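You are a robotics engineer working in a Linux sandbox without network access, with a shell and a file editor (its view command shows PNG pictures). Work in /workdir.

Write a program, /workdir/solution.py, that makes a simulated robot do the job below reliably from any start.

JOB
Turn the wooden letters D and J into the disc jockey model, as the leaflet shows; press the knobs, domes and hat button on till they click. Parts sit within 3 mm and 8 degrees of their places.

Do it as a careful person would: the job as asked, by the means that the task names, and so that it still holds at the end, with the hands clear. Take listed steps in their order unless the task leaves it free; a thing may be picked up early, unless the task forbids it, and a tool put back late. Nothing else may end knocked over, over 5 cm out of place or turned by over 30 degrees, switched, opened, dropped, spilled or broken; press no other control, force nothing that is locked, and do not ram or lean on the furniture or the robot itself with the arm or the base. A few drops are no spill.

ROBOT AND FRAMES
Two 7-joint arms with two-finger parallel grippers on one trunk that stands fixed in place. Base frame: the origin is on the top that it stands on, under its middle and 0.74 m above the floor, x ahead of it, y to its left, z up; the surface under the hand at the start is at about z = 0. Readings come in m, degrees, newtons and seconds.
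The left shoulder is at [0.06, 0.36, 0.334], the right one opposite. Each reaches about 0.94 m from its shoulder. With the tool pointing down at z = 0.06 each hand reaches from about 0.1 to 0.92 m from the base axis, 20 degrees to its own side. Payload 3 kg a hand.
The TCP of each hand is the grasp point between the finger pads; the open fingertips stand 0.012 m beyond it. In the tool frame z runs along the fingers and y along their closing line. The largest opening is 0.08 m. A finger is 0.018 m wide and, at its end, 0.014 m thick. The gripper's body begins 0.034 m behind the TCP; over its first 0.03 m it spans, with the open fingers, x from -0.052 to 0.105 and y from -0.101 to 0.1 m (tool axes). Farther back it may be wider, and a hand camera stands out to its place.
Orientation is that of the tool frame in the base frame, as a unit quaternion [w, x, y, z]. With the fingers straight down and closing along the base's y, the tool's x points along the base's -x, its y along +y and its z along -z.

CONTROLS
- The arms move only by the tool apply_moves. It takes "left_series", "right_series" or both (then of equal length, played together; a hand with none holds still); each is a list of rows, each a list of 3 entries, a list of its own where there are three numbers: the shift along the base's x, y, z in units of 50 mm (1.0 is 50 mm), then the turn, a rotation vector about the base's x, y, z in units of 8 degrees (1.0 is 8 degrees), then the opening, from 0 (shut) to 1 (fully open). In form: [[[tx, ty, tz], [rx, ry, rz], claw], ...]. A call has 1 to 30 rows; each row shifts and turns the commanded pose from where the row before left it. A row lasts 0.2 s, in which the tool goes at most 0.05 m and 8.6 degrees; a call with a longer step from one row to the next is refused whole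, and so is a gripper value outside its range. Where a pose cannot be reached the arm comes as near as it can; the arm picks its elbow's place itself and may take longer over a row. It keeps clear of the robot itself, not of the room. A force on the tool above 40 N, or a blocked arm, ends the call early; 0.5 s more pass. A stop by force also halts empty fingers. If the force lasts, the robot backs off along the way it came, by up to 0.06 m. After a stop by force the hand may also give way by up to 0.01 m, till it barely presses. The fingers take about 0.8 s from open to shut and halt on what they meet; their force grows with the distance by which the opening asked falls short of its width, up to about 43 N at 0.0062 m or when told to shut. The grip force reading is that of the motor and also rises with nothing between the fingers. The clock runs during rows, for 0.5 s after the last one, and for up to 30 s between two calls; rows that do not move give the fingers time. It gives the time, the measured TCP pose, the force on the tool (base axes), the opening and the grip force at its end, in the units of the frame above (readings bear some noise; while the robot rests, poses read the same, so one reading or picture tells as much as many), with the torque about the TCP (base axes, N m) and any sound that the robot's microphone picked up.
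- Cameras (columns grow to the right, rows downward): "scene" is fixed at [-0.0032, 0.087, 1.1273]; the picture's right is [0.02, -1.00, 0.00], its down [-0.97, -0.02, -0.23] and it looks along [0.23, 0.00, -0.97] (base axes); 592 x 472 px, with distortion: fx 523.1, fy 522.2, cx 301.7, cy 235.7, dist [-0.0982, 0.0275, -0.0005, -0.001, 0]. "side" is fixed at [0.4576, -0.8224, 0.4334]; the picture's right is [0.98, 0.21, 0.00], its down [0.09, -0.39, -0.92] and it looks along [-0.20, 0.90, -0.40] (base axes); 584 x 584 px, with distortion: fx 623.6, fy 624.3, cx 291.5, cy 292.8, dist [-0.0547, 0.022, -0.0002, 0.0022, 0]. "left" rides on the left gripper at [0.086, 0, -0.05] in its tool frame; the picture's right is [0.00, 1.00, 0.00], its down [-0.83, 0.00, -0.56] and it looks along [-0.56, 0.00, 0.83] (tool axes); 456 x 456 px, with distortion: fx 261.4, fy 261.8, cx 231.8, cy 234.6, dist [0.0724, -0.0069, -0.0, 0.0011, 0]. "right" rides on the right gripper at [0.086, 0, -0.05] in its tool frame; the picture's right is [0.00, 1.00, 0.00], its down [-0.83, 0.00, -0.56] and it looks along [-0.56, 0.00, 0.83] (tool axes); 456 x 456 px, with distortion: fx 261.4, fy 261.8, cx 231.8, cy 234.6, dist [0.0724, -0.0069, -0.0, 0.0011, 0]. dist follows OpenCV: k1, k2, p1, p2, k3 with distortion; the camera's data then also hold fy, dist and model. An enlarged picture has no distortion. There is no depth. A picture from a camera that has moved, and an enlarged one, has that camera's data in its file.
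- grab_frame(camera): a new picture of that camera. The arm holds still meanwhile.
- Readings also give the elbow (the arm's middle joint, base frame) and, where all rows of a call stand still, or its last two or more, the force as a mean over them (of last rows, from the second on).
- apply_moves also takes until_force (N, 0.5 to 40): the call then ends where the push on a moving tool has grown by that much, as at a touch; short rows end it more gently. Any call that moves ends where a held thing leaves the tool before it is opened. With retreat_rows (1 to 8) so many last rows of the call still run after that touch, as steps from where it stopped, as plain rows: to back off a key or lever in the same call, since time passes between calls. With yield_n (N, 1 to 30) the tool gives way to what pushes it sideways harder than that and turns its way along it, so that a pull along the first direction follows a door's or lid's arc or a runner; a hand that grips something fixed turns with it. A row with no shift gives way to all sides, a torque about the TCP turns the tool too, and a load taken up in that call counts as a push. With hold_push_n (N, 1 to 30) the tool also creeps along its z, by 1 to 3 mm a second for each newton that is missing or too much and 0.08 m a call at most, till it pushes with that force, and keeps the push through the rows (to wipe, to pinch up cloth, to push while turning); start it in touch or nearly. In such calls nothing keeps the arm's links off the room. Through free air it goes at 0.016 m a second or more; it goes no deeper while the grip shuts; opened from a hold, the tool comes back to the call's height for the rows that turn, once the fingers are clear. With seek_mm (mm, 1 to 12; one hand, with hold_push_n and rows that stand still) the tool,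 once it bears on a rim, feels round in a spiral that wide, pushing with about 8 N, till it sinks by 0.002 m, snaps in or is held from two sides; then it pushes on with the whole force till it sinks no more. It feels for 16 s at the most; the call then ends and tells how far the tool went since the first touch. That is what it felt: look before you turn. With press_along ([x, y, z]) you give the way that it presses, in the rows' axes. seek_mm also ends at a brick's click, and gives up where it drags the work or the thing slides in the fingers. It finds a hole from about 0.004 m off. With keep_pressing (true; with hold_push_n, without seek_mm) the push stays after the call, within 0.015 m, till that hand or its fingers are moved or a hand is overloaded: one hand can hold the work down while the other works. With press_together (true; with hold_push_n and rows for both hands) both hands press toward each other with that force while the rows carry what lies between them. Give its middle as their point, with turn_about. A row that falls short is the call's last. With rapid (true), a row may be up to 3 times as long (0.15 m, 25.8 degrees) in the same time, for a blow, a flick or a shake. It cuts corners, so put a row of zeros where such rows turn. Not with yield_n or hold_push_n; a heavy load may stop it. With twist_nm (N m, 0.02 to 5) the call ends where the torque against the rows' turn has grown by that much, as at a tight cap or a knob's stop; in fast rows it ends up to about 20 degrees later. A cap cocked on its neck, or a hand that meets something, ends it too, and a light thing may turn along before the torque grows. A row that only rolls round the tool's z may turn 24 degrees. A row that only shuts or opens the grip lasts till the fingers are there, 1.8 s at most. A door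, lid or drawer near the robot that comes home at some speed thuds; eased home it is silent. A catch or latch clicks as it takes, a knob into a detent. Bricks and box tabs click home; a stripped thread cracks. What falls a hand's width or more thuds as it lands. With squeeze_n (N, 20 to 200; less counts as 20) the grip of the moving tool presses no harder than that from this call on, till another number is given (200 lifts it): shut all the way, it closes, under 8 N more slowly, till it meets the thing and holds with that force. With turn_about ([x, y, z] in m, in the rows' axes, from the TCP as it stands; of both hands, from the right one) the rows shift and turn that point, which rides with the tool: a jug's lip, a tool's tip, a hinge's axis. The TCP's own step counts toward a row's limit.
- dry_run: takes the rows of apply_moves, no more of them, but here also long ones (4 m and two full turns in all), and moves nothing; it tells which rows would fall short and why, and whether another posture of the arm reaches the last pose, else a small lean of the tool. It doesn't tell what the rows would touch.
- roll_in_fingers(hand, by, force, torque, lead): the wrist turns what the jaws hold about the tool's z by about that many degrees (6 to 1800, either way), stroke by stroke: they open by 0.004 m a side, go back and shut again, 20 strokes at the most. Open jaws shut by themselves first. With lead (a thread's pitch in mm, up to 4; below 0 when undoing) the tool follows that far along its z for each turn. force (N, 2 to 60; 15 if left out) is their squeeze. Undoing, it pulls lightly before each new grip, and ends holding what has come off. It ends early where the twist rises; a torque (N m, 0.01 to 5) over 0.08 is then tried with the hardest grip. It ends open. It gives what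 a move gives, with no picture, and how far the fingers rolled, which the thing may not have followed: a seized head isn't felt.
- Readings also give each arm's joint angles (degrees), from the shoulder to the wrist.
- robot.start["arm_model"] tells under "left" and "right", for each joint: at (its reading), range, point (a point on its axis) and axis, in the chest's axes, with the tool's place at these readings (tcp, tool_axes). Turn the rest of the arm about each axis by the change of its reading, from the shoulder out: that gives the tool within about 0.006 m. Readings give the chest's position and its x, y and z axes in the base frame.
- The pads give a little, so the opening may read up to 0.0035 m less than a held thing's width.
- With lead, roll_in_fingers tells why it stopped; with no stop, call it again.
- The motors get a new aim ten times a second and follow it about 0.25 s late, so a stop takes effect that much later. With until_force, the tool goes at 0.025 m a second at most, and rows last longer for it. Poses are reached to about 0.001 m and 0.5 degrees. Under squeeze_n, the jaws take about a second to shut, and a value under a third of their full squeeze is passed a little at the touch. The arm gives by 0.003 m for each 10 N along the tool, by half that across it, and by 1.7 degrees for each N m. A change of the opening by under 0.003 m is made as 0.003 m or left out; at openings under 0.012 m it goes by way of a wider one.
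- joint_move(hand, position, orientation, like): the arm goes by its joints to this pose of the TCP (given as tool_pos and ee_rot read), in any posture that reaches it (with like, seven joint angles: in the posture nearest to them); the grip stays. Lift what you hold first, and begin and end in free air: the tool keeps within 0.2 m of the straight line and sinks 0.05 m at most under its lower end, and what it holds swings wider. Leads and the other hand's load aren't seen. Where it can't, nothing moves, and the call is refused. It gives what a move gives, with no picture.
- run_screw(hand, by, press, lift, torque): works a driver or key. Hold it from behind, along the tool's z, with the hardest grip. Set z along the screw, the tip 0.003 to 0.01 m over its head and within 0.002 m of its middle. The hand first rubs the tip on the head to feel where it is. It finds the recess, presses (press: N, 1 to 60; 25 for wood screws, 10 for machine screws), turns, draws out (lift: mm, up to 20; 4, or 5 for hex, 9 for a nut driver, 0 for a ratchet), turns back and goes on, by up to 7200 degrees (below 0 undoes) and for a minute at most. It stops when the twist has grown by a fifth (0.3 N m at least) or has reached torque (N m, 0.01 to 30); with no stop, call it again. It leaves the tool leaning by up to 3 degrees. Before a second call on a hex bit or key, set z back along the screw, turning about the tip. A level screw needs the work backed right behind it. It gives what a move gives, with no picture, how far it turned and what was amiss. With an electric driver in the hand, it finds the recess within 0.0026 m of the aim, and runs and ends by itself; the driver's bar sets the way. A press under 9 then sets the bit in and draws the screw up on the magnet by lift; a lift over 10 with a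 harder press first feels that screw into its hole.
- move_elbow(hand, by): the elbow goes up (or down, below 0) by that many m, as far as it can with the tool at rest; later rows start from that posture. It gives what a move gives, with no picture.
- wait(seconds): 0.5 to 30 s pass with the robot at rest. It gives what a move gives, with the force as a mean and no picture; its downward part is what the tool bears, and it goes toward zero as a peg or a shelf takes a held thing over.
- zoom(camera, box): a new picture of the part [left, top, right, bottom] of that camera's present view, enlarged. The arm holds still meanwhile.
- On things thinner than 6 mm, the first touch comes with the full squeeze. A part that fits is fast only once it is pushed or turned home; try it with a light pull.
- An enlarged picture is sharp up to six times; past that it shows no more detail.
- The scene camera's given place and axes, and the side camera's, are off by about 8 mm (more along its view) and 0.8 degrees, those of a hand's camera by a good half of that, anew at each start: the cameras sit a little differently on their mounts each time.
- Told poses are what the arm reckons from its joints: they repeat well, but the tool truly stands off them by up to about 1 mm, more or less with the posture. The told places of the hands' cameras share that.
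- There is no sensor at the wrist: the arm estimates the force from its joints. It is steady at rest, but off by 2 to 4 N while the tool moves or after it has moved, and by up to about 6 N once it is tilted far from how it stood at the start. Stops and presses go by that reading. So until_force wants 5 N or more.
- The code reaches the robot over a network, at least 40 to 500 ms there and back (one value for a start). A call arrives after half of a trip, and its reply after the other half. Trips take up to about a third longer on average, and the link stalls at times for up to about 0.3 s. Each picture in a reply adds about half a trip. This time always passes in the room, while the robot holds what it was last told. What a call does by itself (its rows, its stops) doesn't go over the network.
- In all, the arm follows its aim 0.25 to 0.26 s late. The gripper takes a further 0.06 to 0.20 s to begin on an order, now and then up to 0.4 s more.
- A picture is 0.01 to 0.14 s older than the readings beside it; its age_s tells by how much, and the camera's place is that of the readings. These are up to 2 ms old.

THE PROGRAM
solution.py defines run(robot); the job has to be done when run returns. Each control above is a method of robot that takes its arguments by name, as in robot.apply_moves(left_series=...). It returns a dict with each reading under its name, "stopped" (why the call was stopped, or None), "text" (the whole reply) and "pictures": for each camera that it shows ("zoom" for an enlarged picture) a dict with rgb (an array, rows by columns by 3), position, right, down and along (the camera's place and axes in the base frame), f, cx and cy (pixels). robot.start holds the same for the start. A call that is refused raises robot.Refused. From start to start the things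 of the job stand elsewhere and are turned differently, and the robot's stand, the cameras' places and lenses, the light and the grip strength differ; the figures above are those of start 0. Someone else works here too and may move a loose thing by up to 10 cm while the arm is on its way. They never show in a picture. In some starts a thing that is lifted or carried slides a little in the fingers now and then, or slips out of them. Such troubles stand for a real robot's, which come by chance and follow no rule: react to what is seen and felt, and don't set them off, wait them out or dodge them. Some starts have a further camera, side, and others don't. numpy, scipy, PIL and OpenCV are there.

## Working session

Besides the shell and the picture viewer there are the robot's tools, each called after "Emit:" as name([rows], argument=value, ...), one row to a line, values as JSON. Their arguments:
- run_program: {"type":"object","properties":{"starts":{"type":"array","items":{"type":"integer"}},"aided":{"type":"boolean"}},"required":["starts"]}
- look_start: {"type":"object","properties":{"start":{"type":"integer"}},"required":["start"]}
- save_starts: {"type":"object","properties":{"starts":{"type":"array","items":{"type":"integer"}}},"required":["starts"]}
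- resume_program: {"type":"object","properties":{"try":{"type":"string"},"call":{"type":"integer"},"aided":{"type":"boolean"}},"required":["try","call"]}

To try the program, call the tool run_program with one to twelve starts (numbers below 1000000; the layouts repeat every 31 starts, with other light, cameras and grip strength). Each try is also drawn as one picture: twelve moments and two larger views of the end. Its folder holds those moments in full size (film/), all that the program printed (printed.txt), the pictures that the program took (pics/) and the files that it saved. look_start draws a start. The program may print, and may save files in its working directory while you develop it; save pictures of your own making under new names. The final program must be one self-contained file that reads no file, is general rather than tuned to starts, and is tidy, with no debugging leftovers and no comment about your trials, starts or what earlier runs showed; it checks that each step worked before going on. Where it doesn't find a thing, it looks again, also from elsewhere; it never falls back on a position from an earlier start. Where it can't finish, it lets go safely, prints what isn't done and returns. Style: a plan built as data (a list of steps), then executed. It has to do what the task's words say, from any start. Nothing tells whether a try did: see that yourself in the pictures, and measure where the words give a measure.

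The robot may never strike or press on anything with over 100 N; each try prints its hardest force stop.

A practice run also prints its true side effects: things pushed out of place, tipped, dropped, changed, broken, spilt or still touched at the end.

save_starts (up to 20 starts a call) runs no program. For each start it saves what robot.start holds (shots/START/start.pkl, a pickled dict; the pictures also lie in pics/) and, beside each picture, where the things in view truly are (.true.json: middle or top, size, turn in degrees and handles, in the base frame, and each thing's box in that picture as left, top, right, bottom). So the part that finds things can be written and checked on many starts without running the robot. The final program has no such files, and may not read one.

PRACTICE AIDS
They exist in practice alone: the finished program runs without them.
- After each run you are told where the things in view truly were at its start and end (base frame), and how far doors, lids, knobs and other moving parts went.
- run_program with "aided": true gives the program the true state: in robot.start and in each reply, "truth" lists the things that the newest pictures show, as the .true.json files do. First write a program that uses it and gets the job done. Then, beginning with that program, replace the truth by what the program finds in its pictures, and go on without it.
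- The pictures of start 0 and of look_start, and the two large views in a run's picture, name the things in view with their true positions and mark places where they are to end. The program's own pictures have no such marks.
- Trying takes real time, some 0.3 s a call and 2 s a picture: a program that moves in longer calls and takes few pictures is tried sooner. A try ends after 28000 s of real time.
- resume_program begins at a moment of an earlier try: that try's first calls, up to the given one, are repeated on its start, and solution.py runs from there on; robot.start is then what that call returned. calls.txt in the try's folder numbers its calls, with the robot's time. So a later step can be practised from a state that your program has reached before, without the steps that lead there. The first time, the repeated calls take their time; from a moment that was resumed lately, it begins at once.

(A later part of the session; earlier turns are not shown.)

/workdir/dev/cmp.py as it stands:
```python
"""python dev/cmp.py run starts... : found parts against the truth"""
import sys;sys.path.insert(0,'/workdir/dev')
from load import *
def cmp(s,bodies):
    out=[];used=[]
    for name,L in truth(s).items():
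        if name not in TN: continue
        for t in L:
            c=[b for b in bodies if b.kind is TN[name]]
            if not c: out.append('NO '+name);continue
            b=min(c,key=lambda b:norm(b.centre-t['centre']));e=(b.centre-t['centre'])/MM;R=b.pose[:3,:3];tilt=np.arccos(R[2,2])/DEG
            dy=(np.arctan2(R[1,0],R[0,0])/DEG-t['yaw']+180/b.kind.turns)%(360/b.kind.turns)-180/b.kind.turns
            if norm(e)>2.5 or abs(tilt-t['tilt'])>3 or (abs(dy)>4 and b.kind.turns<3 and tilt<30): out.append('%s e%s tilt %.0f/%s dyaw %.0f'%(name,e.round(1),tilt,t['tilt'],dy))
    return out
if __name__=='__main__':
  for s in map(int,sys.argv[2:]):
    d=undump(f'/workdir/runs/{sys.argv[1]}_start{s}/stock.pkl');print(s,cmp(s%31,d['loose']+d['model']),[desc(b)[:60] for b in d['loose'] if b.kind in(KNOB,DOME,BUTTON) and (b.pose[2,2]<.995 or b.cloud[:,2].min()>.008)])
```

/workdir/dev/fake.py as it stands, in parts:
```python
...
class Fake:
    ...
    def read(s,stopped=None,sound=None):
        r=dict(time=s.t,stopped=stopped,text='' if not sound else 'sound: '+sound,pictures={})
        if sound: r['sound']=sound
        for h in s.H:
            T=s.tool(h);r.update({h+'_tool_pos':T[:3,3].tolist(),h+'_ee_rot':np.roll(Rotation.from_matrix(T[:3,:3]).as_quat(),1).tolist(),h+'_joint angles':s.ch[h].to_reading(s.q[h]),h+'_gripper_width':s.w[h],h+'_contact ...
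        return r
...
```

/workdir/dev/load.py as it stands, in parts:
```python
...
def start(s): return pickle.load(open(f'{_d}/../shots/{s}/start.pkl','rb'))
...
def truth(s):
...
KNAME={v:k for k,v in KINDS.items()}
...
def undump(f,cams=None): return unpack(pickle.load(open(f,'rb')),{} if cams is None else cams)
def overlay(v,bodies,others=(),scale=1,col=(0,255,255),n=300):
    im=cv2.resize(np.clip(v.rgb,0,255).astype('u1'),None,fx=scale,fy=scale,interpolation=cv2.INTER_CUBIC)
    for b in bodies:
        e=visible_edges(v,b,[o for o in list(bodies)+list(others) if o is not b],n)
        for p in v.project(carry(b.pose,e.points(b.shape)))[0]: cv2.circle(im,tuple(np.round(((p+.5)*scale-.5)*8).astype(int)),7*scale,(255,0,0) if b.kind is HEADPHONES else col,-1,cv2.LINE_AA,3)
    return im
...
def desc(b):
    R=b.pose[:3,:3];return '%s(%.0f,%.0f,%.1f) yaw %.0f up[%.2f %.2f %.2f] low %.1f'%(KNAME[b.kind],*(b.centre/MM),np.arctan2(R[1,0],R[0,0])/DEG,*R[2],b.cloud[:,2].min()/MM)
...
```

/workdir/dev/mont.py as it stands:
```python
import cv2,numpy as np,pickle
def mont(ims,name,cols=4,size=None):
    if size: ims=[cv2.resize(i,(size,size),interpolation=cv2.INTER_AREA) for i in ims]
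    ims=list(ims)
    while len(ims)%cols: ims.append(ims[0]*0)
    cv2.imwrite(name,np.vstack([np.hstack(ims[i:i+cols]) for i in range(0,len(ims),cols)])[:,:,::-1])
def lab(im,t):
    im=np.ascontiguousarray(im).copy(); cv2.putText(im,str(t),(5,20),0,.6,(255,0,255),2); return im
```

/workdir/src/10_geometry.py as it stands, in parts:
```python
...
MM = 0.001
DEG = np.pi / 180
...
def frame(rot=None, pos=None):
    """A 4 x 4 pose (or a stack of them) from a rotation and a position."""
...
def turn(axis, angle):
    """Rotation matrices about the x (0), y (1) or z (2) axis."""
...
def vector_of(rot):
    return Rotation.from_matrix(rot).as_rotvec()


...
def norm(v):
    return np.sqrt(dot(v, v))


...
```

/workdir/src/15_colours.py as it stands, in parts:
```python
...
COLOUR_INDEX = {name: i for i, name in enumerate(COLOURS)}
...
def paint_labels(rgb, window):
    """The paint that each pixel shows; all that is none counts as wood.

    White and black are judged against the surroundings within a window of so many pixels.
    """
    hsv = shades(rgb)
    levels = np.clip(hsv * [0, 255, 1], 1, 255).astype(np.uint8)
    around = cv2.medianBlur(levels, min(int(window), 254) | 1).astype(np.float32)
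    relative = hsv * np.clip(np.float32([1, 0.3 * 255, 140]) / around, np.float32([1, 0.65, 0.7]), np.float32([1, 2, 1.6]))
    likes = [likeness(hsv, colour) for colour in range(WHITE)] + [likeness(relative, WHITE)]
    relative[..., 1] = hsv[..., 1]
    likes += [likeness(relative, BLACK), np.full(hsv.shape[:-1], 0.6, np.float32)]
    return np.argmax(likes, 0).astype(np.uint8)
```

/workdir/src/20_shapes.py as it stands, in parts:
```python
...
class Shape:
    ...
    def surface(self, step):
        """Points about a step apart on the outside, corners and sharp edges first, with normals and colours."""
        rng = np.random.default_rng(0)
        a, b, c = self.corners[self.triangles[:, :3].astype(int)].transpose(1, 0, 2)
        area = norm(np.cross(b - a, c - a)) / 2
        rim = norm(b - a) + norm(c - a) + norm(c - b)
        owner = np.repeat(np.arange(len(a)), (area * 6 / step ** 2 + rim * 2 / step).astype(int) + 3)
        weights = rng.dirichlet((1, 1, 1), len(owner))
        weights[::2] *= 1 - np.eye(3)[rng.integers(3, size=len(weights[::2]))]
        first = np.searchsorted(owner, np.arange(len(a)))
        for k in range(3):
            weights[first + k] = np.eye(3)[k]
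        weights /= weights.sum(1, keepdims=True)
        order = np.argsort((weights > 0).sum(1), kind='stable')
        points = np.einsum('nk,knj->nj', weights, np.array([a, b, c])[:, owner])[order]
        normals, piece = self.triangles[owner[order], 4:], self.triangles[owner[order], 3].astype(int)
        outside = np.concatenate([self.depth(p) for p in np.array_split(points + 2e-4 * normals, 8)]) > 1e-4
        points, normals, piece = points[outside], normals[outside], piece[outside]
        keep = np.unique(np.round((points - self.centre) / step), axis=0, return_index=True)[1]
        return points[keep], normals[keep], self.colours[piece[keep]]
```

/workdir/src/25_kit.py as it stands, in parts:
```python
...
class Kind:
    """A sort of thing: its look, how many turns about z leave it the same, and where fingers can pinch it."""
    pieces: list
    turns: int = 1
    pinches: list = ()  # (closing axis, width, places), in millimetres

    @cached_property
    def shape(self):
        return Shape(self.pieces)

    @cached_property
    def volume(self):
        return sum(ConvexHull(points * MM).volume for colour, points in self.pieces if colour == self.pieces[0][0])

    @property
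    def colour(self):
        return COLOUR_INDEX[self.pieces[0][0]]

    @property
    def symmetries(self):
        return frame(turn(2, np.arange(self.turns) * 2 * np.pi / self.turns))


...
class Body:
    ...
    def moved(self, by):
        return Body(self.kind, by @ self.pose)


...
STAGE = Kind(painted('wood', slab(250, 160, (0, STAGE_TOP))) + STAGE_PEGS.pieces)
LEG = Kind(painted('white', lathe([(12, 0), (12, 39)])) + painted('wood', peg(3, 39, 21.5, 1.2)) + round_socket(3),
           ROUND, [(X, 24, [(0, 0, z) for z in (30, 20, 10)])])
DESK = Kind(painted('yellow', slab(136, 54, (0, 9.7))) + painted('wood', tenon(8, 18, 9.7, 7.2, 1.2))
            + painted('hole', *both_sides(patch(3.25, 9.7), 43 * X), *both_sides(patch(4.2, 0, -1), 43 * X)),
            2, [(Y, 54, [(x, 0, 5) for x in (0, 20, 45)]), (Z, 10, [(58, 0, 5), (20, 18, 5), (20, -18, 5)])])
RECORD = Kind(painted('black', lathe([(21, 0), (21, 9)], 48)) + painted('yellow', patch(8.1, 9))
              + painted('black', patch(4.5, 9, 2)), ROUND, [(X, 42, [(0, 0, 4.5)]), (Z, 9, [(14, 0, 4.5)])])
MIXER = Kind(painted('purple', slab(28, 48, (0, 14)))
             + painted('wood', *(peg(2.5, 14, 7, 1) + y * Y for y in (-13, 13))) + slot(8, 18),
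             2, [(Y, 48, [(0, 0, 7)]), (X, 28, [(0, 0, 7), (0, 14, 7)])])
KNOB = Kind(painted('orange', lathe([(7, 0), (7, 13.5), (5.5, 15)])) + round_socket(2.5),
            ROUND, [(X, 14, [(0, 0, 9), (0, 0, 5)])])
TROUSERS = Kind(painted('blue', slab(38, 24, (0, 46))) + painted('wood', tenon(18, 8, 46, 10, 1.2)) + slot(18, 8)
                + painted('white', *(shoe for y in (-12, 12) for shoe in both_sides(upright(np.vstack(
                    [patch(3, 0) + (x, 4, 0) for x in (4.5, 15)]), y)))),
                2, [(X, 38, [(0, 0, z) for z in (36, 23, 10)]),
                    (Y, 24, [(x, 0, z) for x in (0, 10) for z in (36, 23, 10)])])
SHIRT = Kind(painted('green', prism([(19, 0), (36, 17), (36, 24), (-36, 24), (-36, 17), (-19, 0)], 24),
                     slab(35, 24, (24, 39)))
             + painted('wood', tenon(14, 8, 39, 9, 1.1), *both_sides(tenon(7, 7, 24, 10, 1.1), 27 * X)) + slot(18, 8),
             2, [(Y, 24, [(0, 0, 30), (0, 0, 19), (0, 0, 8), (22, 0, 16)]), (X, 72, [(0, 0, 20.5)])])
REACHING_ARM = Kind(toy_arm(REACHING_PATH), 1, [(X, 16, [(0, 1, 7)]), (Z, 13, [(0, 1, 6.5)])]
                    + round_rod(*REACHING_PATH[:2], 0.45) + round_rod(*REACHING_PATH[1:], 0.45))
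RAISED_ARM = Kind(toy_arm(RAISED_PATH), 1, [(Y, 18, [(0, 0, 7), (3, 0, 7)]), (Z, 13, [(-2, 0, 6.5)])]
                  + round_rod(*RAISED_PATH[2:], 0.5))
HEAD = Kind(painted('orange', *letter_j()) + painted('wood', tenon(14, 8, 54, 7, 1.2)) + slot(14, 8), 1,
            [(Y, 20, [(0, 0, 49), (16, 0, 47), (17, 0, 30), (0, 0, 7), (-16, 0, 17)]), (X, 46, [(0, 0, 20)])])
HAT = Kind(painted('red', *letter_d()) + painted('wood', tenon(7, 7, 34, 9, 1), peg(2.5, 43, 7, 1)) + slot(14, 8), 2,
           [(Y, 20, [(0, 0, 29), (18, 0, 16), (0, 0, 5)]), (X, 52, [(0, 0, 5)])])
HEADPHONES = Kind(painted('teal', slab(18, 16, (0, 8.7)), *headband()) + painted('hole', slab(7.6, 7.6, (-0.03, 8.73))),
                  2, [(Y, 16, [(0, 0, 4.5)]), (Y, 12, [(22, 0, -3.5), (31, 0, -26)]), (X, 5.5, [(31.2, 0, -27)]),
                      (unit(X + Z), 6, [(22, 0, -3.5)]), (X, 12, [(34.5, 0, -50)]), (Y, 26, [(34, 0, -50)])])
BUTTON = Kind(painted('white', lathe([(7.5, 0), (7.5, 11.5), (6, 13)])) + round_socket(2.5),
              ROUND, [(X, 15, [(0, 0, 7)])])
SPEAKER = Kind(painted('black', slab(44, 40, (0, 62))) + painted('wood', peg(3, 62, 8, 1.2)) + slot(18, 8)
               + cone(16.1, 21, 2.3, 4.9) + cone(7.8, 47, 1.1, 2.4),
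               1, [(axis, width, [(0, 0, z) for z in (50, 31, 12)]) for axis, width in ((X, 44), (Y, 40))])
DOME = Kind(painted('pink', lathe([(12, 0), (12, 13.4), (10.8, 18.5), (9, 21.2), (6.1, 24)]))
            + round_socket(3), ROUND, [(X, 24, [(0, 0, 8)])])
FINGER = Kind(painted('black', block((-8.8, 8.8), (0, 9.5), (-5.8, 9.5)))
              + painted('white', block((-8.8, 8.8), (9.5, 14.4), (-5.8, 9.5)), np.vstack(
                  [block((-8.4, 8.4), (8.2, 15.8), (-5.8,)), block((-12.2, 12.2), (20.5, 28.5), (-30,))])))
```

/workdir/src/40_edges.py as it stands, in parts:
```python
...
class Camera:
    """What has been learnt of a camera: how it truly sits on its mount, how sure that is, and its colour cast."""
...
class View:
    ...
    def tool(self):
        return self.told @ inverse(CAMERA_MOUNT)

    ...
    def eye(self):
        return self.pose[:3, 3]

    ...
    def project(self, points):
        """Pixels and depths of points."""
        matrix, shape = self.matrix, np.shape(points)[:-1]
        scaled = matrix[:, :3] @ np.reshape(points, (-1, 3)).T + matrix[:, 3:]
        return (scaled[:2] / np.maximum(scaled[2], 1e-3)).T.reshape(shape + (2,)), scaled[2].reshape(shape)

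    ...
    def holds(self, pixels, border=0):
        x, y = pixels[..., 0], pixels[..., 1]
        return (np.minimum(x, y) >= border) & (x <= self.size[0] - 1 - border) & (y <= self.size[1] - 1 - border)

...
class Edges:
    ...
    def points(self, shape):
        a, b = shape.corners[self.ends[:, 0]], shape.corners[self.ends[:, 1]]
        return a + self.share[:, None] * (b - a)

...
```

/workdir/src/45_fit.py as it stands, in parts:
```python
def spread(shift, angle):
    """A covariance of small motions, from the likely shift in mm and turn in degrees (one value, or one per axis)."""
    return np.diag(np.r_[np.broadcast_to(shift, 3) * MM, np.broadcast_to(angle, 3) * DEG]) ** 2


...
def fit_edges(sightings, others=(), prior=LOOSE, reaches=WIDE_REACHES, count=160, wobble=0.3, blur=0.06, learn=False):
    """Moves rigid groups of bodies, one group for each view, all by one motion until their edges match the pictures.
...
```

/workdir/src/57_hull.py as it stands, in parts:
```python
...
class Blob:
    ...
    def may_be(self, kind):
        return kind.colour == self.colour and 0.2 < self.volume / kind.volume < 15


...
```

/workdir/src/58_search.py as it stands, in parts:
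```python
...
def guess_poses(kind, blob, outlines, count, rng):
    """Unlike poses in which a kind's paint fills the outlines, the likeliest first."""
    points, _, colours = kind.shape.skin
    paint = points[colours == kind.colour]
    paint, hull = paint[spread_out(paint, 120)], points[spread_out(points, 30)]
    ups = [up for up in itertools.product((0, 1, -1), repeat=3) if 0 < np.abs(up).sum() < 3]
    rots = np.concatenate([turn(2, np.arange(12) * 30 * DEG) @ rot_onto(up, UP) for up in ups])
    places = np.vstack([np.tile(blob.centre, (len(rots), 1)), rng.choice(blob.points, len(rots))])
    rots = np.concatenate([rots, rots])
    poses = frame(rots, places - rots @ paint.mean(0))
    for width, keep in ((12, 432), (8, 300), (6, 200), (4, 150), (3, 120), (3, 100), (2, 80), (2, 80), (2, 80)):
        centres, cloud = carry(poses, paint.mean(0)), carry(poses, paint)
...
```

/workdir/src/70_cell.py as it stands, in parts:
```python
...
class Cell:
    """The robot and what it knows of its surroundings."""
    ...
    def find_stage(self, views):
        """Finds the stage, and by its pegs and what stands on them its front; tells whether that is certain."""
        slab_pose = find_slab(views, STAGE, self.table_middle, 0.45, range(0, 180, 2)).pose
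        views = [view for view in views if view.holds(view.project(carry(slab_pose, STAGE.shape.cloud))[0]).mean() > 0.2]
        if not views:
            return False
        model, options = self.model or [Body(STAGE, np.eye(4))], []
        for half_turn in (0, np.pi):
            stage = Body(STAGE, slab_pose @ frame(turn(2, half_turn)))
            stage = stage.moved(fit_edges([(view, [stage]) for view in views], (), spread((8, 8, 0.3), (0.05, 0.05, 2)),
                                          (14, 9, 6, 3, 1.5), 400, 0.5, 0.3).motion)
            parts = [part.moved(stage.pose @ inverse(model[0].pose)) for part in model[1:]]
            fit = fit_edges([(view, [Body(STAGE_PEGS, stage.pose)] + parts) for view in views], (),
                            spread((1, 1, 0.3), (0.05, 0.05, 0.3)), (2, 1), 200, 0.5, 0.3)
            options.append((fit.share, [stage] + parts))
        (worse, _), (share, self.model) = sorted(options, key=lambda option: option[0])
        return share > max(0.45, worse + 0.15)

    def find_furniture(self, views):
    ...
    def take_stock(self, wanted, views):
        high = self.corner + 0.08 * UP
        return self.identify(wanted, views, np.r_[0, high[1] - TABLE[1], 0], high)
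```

View /workdir/tmp/a.png

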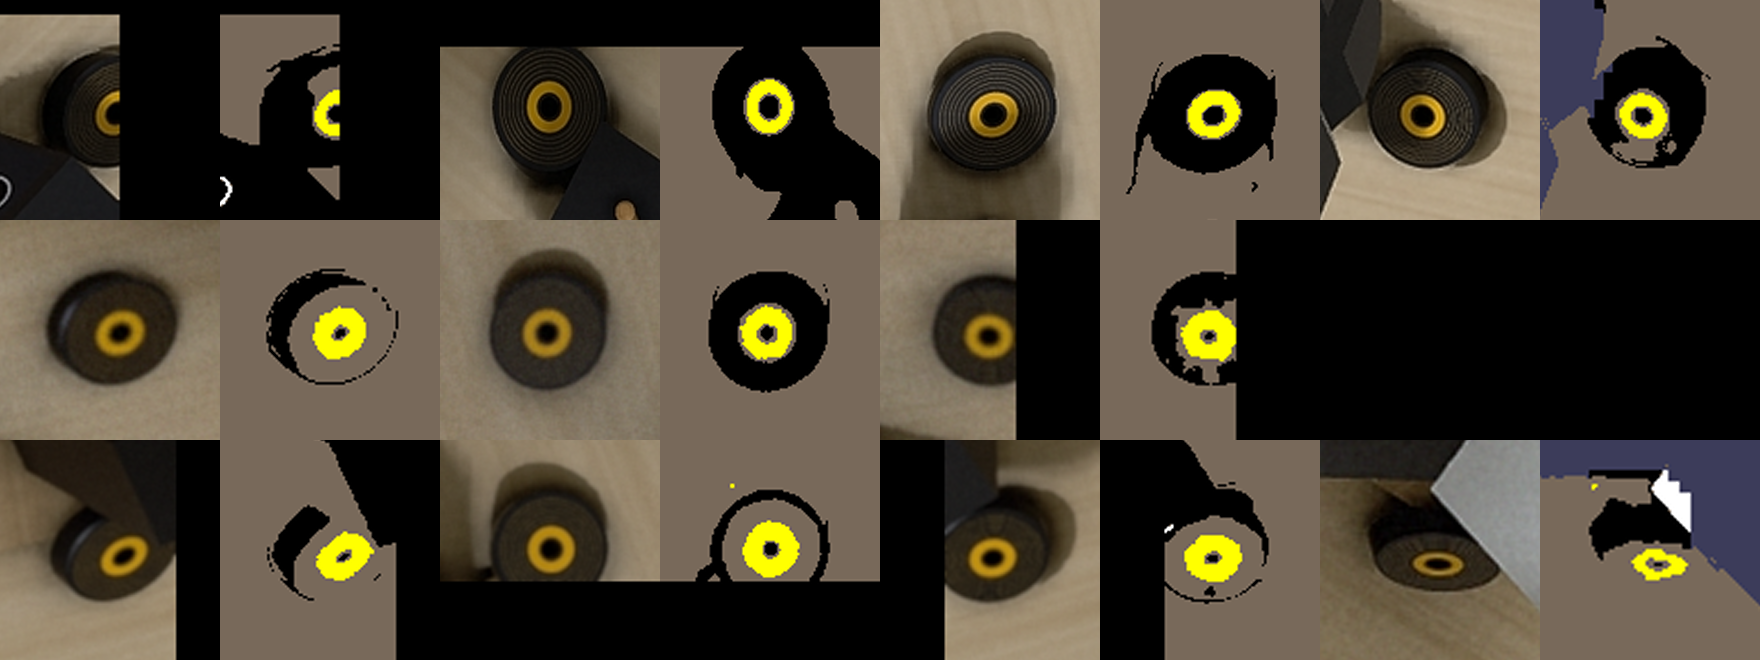

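```bash
cd /workdir; python - <<'E'
def sub(f,a,b):
    s=open(f).read();assert a in s,(f,a);open(f,'w').write(s.replace(a,b))
sub('src/20_shapes.py',"np.array_split(points + 2e-4 * normals, 8)]) > 1e-4","np.array_split(points + 2e-5 * normals, 8)]) > 1e-5")
sub('src/25_kit.py',"""    pinches: list = ()  # (closing axis, width, places), in millimetres
""","""    pinches: list = ()  # (closing axis, width, places), in millimetres
    label: str = None   # the colour of a small mark that gives it away
""")
sub('src/25_kit.py',"""ROUND, [(X, 42, [(0, 0, 4.5)]), (Z, 9, [(14, 0, 4.5)])])""","""ROUND, [(X, 42, [(0, 0, 4.5)]), (Z, 9, [(14, 0, 4.5)])], 'yellow')""")
sub('src/57_hull.py',"""        return kind.colour == self.colour and 0.2 < self.volume / kind.volume < 15
""","""        if self.colour == COLOUR_INDEX.get(kind.label):
            return 0.03 < self.volume / kind.volume < 1
        return kind.colour == self.colour and 0.2 < self.volume / kind.volume < 15
""")
sub('src/58_search.py',"paint = points[colours == kind.colour]","paint = points[colours == blob.colour]")
sub('src/15_colours.py',"""    relative[..., 1] = hsv[..., 1]
""","""    relative[..., 1] = hsv[..., 1] * np.clip(relative[..., 2] / 70, 0.62, 1)
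""")
sub('src/70_cell.py',"""        for half_turn in (0, np.pi):
            stage = Body(STAGE, slab_pose @ frame(turn(2, half_turn)))
            stage = stage.moved(fit_edges([(view, [stage]) for view in views], (), spread((8, 8, 0.3), (0.05, 0.05, 2)),
                                          (14, 9, 6, 3, 1.5), 400, 0.5, 0.3).motion)
""","""        for half_turn, offset in itertools.product((0, np.pi), 11 * MM * np.array([0 * X, X, -X, Y, -Y])):
            stage = Body(STAGE, slab_pose @ frame(turn(2, half_turn), offset))
            stage = stage.moved(fit_edges([(view, [stage]) for view in views], (), spread((8, 8, 0.3), (0.05, 0.05, 2)),
                                          (9, 6, 3, 1.5), 400, 0.5, 0.3).motion)
""")
sub('src/70_cell.py',"""        (worse, _), (share, self.model) = sorted(options, key=lambda option: option[0])
        return share > max(0.45, worse + 0.15)
""","""        share, self.model = max(options, key=lambda option: option[0])
        return share > 0.5
""")
E
cat > dev/offl.py <<'E'
"""python dev/offl.py run starts... : identification on the saved survey views only"""
import sys;sys.path.insert(0,'/workdir/dev')
from cmp import *
import types,time
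KIT=[LEG,LEG,DESK,RECORD,RECORD,MIXER,KNOB,KNOB,TROUSERS,SHIRT,REACHING_ARM,RAISED_ARM,HEAD,HAT,HEADPHONES,BUTTON,SPEAKER,SPEAKER,DOME,DOME]
def offcell(s,d):
    c=Cell(types.SimpleNamespace(start=start(s)));c.corner=d['corner'];c.look=lambda *a,**k:[]
    c.hands[0].camera=d['views'][0].camera;c.hands[1].camera=d['views'][-1].camera;return c
if __name__=='__main__':
  for s in map(int,sys.argv[2:]):
    t0=time.time();d=undump(f'/workdir/runs/{sys.argv[1]}_start{s}/stock.pkl');c=offcell(s,d);ok=c.find_furniture(d['views']);m=c.take_stock(KIT,d['views'])
    print(s,ok,[KNAME[k] for k in m],cmp(s%31,c.loose+c.model),round(time.time()-t0))
E
(python dev/offl.py 011 3 12 13 7 > tmp/o1.txt &  python dev/offl.py 011 21 8 14 27 > tmp/o2.txt; wait); cat tmp/o1.txt tmp/o2.txt
```

```text
3 True [] [] 42
12 True ['BUTTON'] ['toy speaker e[-2.7  0.4 -0.9] tilt 0/0 dyaw 0', 'desk leg e[-1.9  0.7  1.5] tilt 0/0 dyaw 6', 'toy record e[-0.8  0.4  0.4] tilt 4/0 dyaw -4', 'desk top e[-1.7  1.3  1.2] tilt 0/0 dyaw -0', 'reaching arm e[145.5 -88.6  24.9] tilt 79/14 dyaw 84'] 57
13 True [] [] 34
7 True [] ['toy speaker e[ 0.6  1.1 -0.5] tilt 2/0 dyaw 180', 'toy record e[-0.3 -0.4 -0.6] tilt 4/0 dyaw 2'] 32
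21 True [] [] 37
8 True [] [] 36
14 True [] ['toy speaker e[-0.4  0.2 -0.6] tilt 0/0 dyaw -180'] 38
27 True [] ['reaching arm e[ 158.3 -132.5   24.2] tilt 72/0 dyaw -106'] 40
```

```bash
cd /workdir; cat > tmp/s20.py <<'E'
import sys;sys.path.insert(0,'dev')
from load import *
d=undump('runs/011_start12/stock.pkl');B=d['loose']+d['model']
for cam in (d['views'][0].camera,d['views'][-1].camera): print(cam.correction[:3,3]/MM,vector_of(cam.correction[:3,:3])/DEG,np.sqrt(np.diag(cam.covariance))*np.r_[[1e3]*3,[57.3]*3],cam.gain)
ims=[]
for i in range(0,32,4):
    T=[overlay(v,B,n=60) for v in d['views'][i:i+4]];ims.append(cv2.resize(np.hstack([np.vstack(T[:2]),np.vstack(T[2:])]),(500,500),interpolation=cv2.INTER_AREA))
for v in d['calib'][:4]: ims.append(cv2.resize(overlay(v,[Body(FINGER,v.tool@frame(turn(2,a))@frame(pos=w/2*Y)) for a in(0,np.pi) for w in ([.02] if len(ims)<10 else [.08])]),(500,500)))
mont(ims,'tmp/a.png',4)
E
python tmp/s20.py
```

```text
[  1.192  -1.215 -13.801] [-0.08  -0.267  0.041] [0.179 0.196 0.225 0.038 0.035 0.046] [0.956 1.006 1.041]
[-2.95  -0.428  1.05 ] [-0.129 -0.149  0.028] [0.191 0.207 0.235 0.053 0.046 0.063] [0.951 1.013 1.039]
```

View /workdir/tmp/a.png

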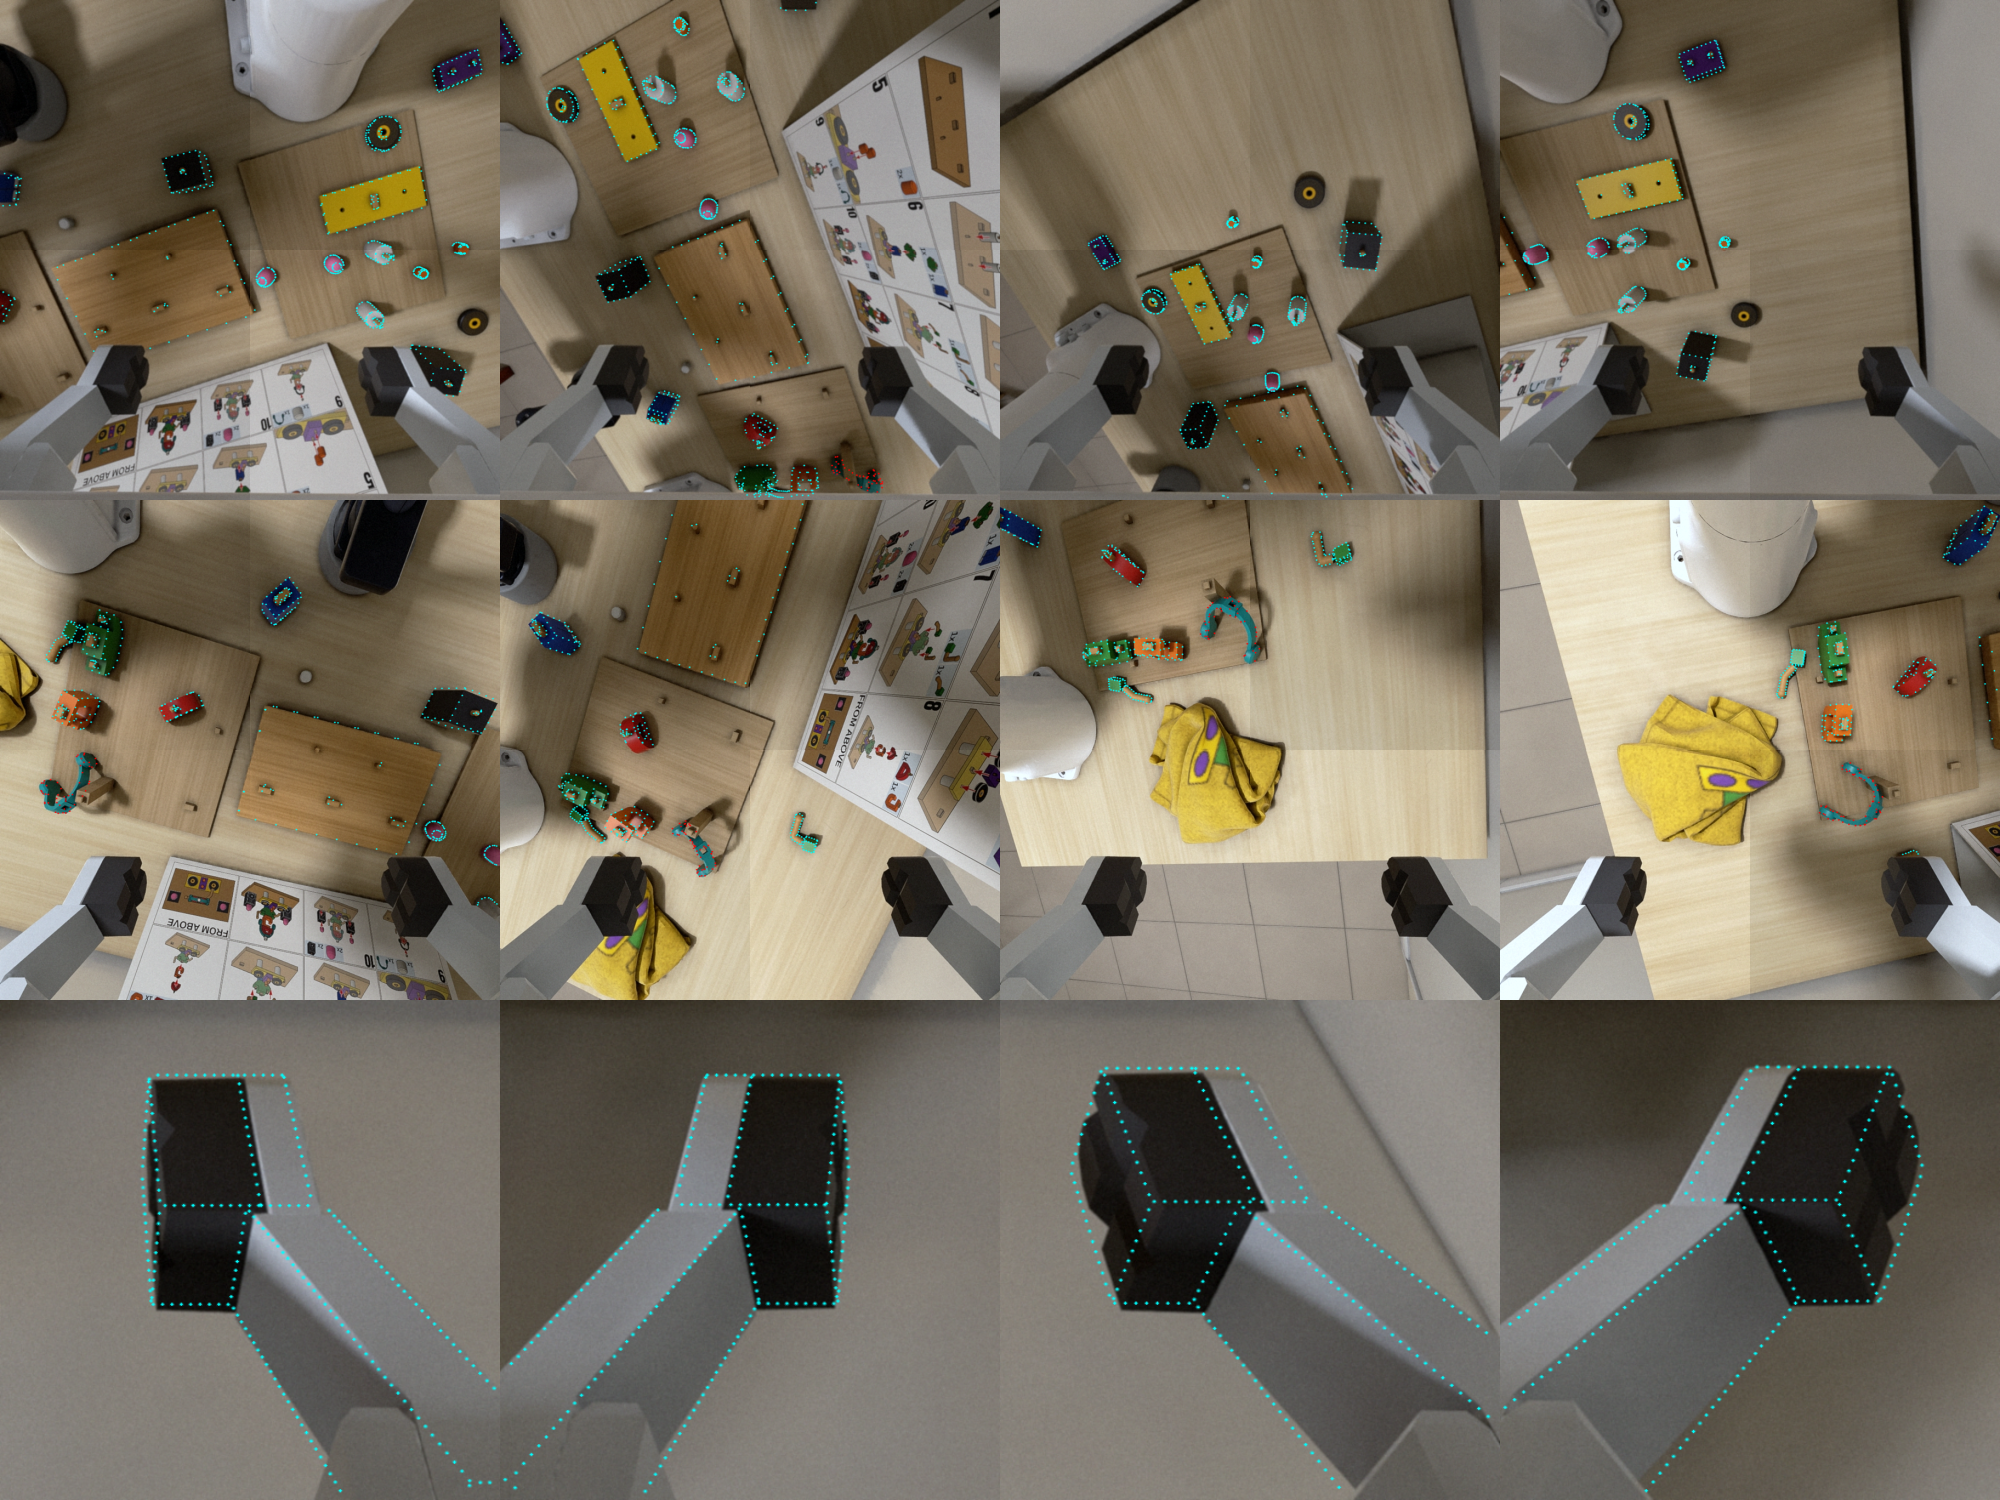

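```bash
cd /workdir; cat > tmp/s21.py <<'E'
import sys;sys.path.insert(0,'dev')
from load import *
def fing(v,w): return [Body(FINGER,v.tool@frame(turn(2,a))@frame(pos=w/2*Y)) for a in(0,np.pi)]
for s in (3,7,8,12,13,14,21,27):
  d=undump(f'runs/011_start{s}/stock.pkl')
  for k in (0,4):
    V=d['calib'][k:k+4];cam=V[0].camera;fin=cam.correction.copy();out=[]
    for z0 in (0,-9,9):
        cam.correction=frame(pos=z0*MM*Z);cam.covariance=Camera().covariance
        S=[(v,fing(v,w)) for v,w in zip(V,(.02,.02,.08,.08))]
        for reaches in ((9, 6, 4, 2.5), (3, 1.5, 0.8, 0.4, 0.4)):
            fit = fit_edges(S, prior=spread(0.05, 0.01), reaches=reaches, wobble=0.05, blur=0.25, learn=True);cam.correction=fit.lesson[0]
        out.append('%s %s %.2f'%((cam.correction[:3,3]/MM).round(1),(vector_of(cam.correction[:3,:3])/DEG).round(2),fit.share))
    print(s,k,'final',(fin[:3,3]/MM).round(1),(vector_of(fin[:3,:3])/DEG).round(2),'|',*dict.fromkeys(out))
E
python tmp/s21.py
```

```text
3 0 final [-0.2  1.5  5.3] [ 0.13 -0.23 -0.17] | [-0.3  1.6  5.3] [ 0.2  -0.19 -0.32] 0.85 [-0.4  1.6  5.3] [ 0.21 -0.19 -0.32] 0.85 [-0.3  1.6  5.3] [ 0.18 -0.19 -0.32] 0.85
3 4 final [ 4.2  1.3 -1.1] [0.4  0.04 0.36] | [ 4.   1.8 -1. ] [0.68 0.11 0.29] 0.87 [ 4.   1.9 -1.1] [0.7  0.11 0.29] 0.87 [ 4.   1.8 -1. ] [0.67 0.11 0.29] 0.87
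7 0 final [-0.1  4.3  1.3] [-0.54 -0.28 -0.11] | [-0.1  5.2  1. ] [ 0.08 -0.31 -0.11] 0.87 [-0.1  5.3  1. ] [ 0.1  -0.3  -0.11] 0.87 [-0.1  5.2  1. ] [ 0.07 -0.31 -0.1 ] 0.87
7 4 final [-3.5 -3.3 -4.4] [0.24 0.13 0.13] | [-3.1 -3.1 -4.6] [ 0.41 -0.02  0.21] 0.88 [-3.1 -3.1 -4.6] [ 0.42 -0.02  0.21] 0.88 [-3.1 -3.1 -4.6] [ 0.39 -0.01  0.21] 0.88
8 0 final [ 1.8 -1.7 -1.9] [-0.12  0.37 -0.18] | [ 1.7 -1.5 -2.2] [ 0.03  0.42 -0.15] 0.86 [ 1.7 -1.5 -2.2] [ 0.04  0.42 -0.15] 0.86 [ 1.7 -1.6 -2.2] [ 0.01  0.42 -0.15] 0.86
8 4 final [-1.1 -0.9  2.2] [-0.17 -0.25  0.04] | [-0.8 -0.6  1.9] [ 0.04 -0.34  0.15] 0.88 [-0.8 -0.6  1.9] [ 0.07 -0.35  0.16] 0.88 [-0.8 -0.6  1.9] [ 0.04 -0.35  0.16] 0.89
12 0 final [  1.2  -1.2 -13.8] [-0.08 -0.27  0.04] | [  1.   -0.4 -11.7] [ 0.11 -0.36 -0.18] 0.84 [  1.   -0.4 -11.7] [ 0.13 -0.35 -0.18] 0.84 [  1.   -0.5 -11.7] [ 0.09 -0.36 -0.18] 0.84
12 4 final [-3.  -0.4  1. ] [-0.13 -0.15  0.03] | [-3.  -0.   0.7] [ 0.2  -0.13 -0.04] 0.88 [-3.   0.   0.7] [ 0.21 -0.13 -0.04] 0.88 [-3.  -0.   0.7] [ 0.18 -0.13 -0.04] 0.89
13 0 final [-4.2 -1.6  5. ] [-0.29  0.13  0.28] | [-4.1 -1.1  4.8] [0.06 0.02 0.29] 0.88 [-4.1 -1.   4.7] [0.08 0.02 0.29] 0.88 [-4.1 -1.1  4.8] [0.05 0.03 0.28] 0.88
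13 4 final [-0.6  2.4 -8.7] [-0.08 -0.59 -0.43] | [-0.6  2.9 -9.4] [ 0.34 -0.61 -0.45] 0.84 [-0.6  3.  -9.4] [ 0.36 -0.6  -0.45] 0.84 [-0.6  2.9 -9.4] [ 0.31 -0.6  -0.45] 0.85
14 0 final [ 1.9 -4.4 -0.9] [-0.02  0.39 -0.16] | [ 1.9 -3.9 -1.2] [ 0.31  0.37 -0.13] 0.89 [ 1.9 -3.9 -1.2] [ 0.33  0.38 -0.13] 0.89 [ 1.9 -4.  -1.2] [ 0.29  0.37 -0.12] 0.89
14 4 final [-0.1  4.4 -7.1] [0.03 0.09 0.09] | [ 0.1  5.  -7.3] [ 0.35 -0.01  0.13] 0.83 [ 0.1  5.  -7.3] [ 0.36 -0.01  0.13] 0.83 [ 0.1  5.  -7.3] [ 0.34 -0.01  0.13] 0.83
21 0 final [-3.7 -0.5  0.7] [-0.21 -0.16 -0.01] | [-3.4 -0.1  0.7] [ 0.05 -0.27  0.05] 0.88 [-3.4 -0.1  0.6] [ 0.07 -0.27  0.05] 0.88 [-3.4 -0.1  0.7] [ 0.04 -0.27  0.05] 0.88
21 4 final [0.3 0.8 9.2] [ 0.25 -0.05 -0.11] | [0.4 0.7 8.7] [ 0.36 -0.14 -0.07] 0.82 [-0.1  5.2  1.5] [-0.11  0.53  0.6 ] 0.41
27 0 final [ 3.   4.5 -6.6] [ 0.22  0.32 -0.18] | [ 3.1  4.6 -6.7] [ 0.31  0.31 -0.15] 0.82 [ 3.1  4.6 -6.7] [ 0.33  0.31 -0.16] 0.82 [ 3.1  4.5 -6.6] [ 0.28  0.3  -0.15] 0.82
27 4 final [ 1.3 -0.1  2.9] [-0.05  0.35  0.68] | [1.3 0.2 2.3] [0.28 0.32 0.61] 0.87 [1.3 0.2 2.3] [0.29 0.32 0.61] 0.87 [1.3 0.1 2.3] [0.27 0.33 0.6 ] 0.87
```

```bash
cd /workdir; cat > tmp/s22.py <<'E'
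import sys;sys.path.insert(0,'dev')
from offl import *
def fing(v,w): return [Body(FINGER,v.tool@frame(turn(2,a))@frame(pos=w/2*Y)) for a in(0,np.pi)]
s=int(sys.argv[1]);d=undump(f'runs/011_start{s}/stock.pkl')
def show(cam): return '%s %s sd %s'%((cam.correction[:3,3]/MM).round(1),(vector_of(cam.correction[:3,:3])/DEG).round(2),(np.sqrt(np.diag(cam.covariance))*np.r_[[1e3]*3,[57.3]*3]).round(2))
for k in (0,4):
    V=d['calib'][k:k+4];cam=V[0].camera;cam.correction=np.eye(4);cam.covariance=Camera().covariance
    S=[(v,fing(v,w)) for v,w in zip(V,(.02,.02,.08,.08))]
    for reaches in ((9, 6, 4, 2.5), (3, 1.5, 0.8, 0.4, 0.4)):
        fit = fit_edges(S, prior=spread(0.05, 0.01), reaches=reaches, wobble=0.05, blur=0.25, learn=True);cam.correction=fit.lesson[0]
    cam.covariance=fit.lesson[1]*4;print(show(cam))
c=offcell(s,d);L=c.learn_from
def lf(b,v):
    L(b,v);print(desc(b)[:40].ljust(40),len(v),show(c.hands[0].camera))
c.learn_from=lf
ok=c.find_furniture(d['views']);m=c.take_stock(KIT,d['views']+d['close']);print([KNAME[k] for k in m],cmp(s%31,c.loose+c.model))
E
python tmp/s22.py 12
```

```text
[  1.   -0.4 -11.7] [ 0.11 -0.36 -0.18] sd [0.91 0.96 0.59 0.57 0.41 0.23]
[-3.  -0.   0.7] [ 0.2  -0.13 -0.04] sd [0.75 0.89 0.53 0.59 0.36 0.22]
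HAT(247,-163,30.0) yaw 131 up[-0.01 0.01 5 [  1.   -0.4 -11.7] [ 0.11 -0.36 -0.18] sd [0.91 0.96 0.59 0.57 0.41 0.23]
HEAD(288,-287,35.9) yaw 168 up[0.00 0.00 5 [  1.   -0.4 -11.7] [ 0.11 -0.36 -0.18] sd [0.91 0.96 0.59 0.57 0.41 0.23]
KNOB(371,447,18.2) yaw 165 up[-0.00 -0.0 7 [  0.9  -0.6 -12.1] [ 0.05 -0.2  -0.07] sd [0.31 0.26 0.3  0.1  0.1  0.13]
KNOB(356,513,7.4) yaw 122 up[-0.02 -0.03 4 [  1.   -0.6 -12.2] [ 0.08 -0.2   0.01] sd [0.26 0.25 0.29 0.08 0.08 0.1 ]
DESK(254,403,17.7) yaw -90 up[-0.01 -0.0 7 [  1.1  -0.8 -12.6] [ 0.03 -0.23  0.03] sd [0.23 0.23 0.27 0.06 0.06 0.08]
RECORD(476,515,6.4) yaw 146 up[0.02 0.05 4 [  1.   -0.8 -12.8] [ 0.02 -0.18  0.02] sd [0.22 0.22 0.26 0.06 0.05 0.08]
RECORD(173,434,14.4) yaw 51 up[0.01 -0.0 8 [  1.1  -1.  -13.2] [-0.01 -0.21  0.  ] sd [0.21 0.22 0.25 0.05 0.05 0.07]
SHIRT(199,-274,30.2) yaw -1 up[0.00 -0.0 6 [  1.1  -1.  -13.2] [-0.01 -0.21  0.  ] sd [0.21 0.22 0.25 0.05 0.05 0.07]
RAISED_ARM(520,-206,8.8) yaw -173 up[-0. 4 [  1.1  -1.  -13.2] [-0.01 -0.21  0.  ] sd [0.21 0.22 0.25 0.05 0.05 0.07]
REACHING_ARM(214,-330,11.4) yaw 71 up[0. 4 [  1.1  -1.  -13.2] [-0.01 -0.21  0.  ] sd [0.21 0.22 0.25 0.05 0.05 0.07]
HEADPHONES(390,-280,37.3) yaw -38 up[0.0 6 [  1.1  -1.  -13.2] [-0.01 -0.21  0.  ] sd [0.21 0.22 0.25 0.05 0.05 0.07]
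TROUSERS(91,-75,28.3) yaw -34 up[-0.00 0 6 [  1.1  -1.  -13.2] [-0.01 -0.21  0.  ] sd [0.21 0.22 0.25 0.05 0.05 0.07]
MIXER(126,542,13.5) yaw -175 up[0.01 -0. 7 [  1.1  -1.1 -13.4] [-0.05 -0.23  0.01] sd [0.19 0.21 0.25 0.05 0.04 0.06]
DOME(314,231,17.2) yaw -89 up[-0.40 -0.0 6 [  1.2  -1.1 -13.5] [-0.06 -0.23  0.02] sd [0.19 0.21 0.24 0.05 0.04 0.06]
DOME(322,331,21.7) yaw 159 up[-0.00 -0.0 9 [  1.2  -1.2 -13.8] [-0.08 -0.25  0.03] sd [0.19 0.21 0.23 0.04 0.04 0.05]
LEG(320,391,40.8) yaw 9 up[-0.00 0.00 1. 8 [  1.2  -1.3 -14. ] [-0.08 -0.25  0.03] sd [0.18 0.2  0.23 0.04 0.04 0.05]
LEG(405,360,40.1) yaw -58 up[-0.00 0.01  6 [  1.2  -1.3 -14. ] [-0.1  -0.25  0.04] sd [0.18 0.2  0.22 0.04 0.04 0.05]
SPEAKER(147,178,34.2) yaw -94 up[0.00 -0 4 [  1.2  -1.3 -14. ] [-0.09 -0.25  0.04] sd [0.18 0.2  0.22 0.04 0.03 0.05]
SPEAKER(517,432,37.7) yaw -114 up[0.00 0 6 [  1.2  -1.4 -14.3] [-0.1  -0.24  0.03] sd [0.18 0.19 0.22 0.04 0.03 0.04]
['BUTTON'] ['model stage e[-2.7  1.  -0.9] tilt 0/0 dyaw 0', 'toy speaker e[-1.4  0.1  2.7] tilt 0/0 dyaw 180', 'toy speaker e[-2.7  0.3 -0.8] tilt 0/0 dyaw 0', 'desk leg e[-1.5  0.2  3.1] tilt 0/0 dyaw 1', 'desk leg e[-2.1  1.   3.8] tilt 0/0 dyaw -6', 'toy record e[-0.3  1.4  3.4] tilt 4/0 dyaw 1', 'toy record e[-1.1  1.1  1.4] tilt 3/0 dyaw -5', 'desk top e[-1.2  1.3  2.7] tilt 1/0 dyaw -0', 'mixer block e[-0.   0.6  2.5] tilt 1/0 dyaw -0', 'd-shaped hat e[-2.2  0.7 -1. ] tilt 1/0 dyaw -0']
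```

```bash
cd /workdir; cat > tmp/s23.py <<'E'
import sys;sys.path.insert(0,'dev')
from offl import *
def fing(v,w): return [Body(FINGER,v.tool@frame(turn(2,a))@frame(pos=w/2*Y)) for a in(0,np.pi)]
for s in map(int,sys.argv[1:]):
  d=undump(f'runs/011_start{s}/stock.pkl');base=[]
  for k in (0,4):
    V=d['calib'][k:k+4];cam=V[0].camera;cam.correction=np.eye(4);cam.covariance=Camera().covariance
    S=[(v,fing(v,w)) for v,w in zip(V,(.02,.02,.08,.08))]
    for reaches in ((9, 6, 4, 2.5), (3, 1.5, 0.8, 0.4, 0.4)):
        fit = fit_edges(S, prior=spread(0.05, 0.01), reaches=reaches, wobble=0.05, blur=0.25, learn=True);cam.correction=fit.lesson[0]
    base.append((cam,cam.correction,fit.lesson[1]))
  T=truth(s);B=d['loose'];A=d['views']+d['close'];VS={b:[v for v in A if v.holds(v.project(b.cloud)[0]).mean()>.5] for b in B}
  res=[]
  for mul,wob in ((4,1),(1,1),(1,2),(1,3.5),(.3,2),(0,0)):
    for cam,c0,cv in base: cam.correction,cam.covariance=c0,cv*(mul or 1)
    for b in B if mul else []:
        for cam,_,_ in base:
            own=[(v,[b]) for v in VS[b] if v.camera is cam]
            if len(own)>2:
                f=fit_edges(own,[o for o in B if o is not b],spread(3,5),(2.5,1.5,.8,.8),wobble=wob,blur=.3,learn=True)
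                if f.share>.7: cam.correction,cam.covariance=f.lesson
    E=[]
    for name,L in T.items():
        for t in L:
            c=[b for b in B if b.kind is TN.get(name) and norm(b.centre-t['centre'])<.01]
            if c: b=c[0];f=fit_edges([(v,[b]) for v in VS[b]],[o for o in B if o is not b],spread(3,5),(2.5,1.5,.8,.8),wobble=.6);E.append((b.moved(f.motion).centre-t['centre'])/MM)
    res.append(np.sqrt(np.mean(np.square(E),0)).round(1))
  print(s,*res)
E
(python tmp/s23.py 3 7 8 12 > tmp/o1.txt &  python tmp/s23.py 13 14 21 27 > tmp/o2.txt; wait); cat tmp/o1.txt tmp/o2.txt
```

```text
3 [0.4 0.4 0.6] [0.4 0.4 0.6] [0.4 0.4 0.7] [0.4 0.4 0.8] [0.4 0.5 0.8] [0.5 0.9 1.5]
7 [0.4 0.5 0.6] [0.4 0.5 0.6] [0.4 0.5 0.7] [0.4 0.5 0.8] [0.5 0.5 0.9] [1.1 1.1 2.4]
8 [0.5 0.4 0.7] [0.4 0.4 0.7] [0.5 0.4 0.8] [0.5 0.5 0.8] [0.5 0.5 0.9] [0.9 0.7 1.7]
12 [1.2 0.9 2.2] [1.3 0.8 2. ] [1.4 0.8 2. ] [1.4 0.7 2. ] [1.5 0.7 2.1] [2.  0.7 2.2]
13 [0.4 0.4 0.5] [0.4 0.4 0.5] [0.3 0.4 0.6] [0.3 0.5 0.8] [0.3 0.6 0.9] [0.8 1.4 2.7]
14 [0.4 0.5 0.5] [0.4 0.5 0.5] [0.5 0.5 0.5] [0.5 0.5 0.6] [0.5 0.6 0.6] [0.9 1.1 2.2]
21 [0.4 0.4 0.4] [0.4 0.5 0.4] [0.4 0.5 0.4] [0.5 0.5 0.4] [0.5 0.5 0.4] [0.8 0.8 1.1]
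27 [0.8 0.3 0.7] [0.8 0.3 0.8] [0.8 0.4 0.8] [0.7 0.4 0.9] [0.8 0.4 0.9] [0.7 1.  2. ]
```

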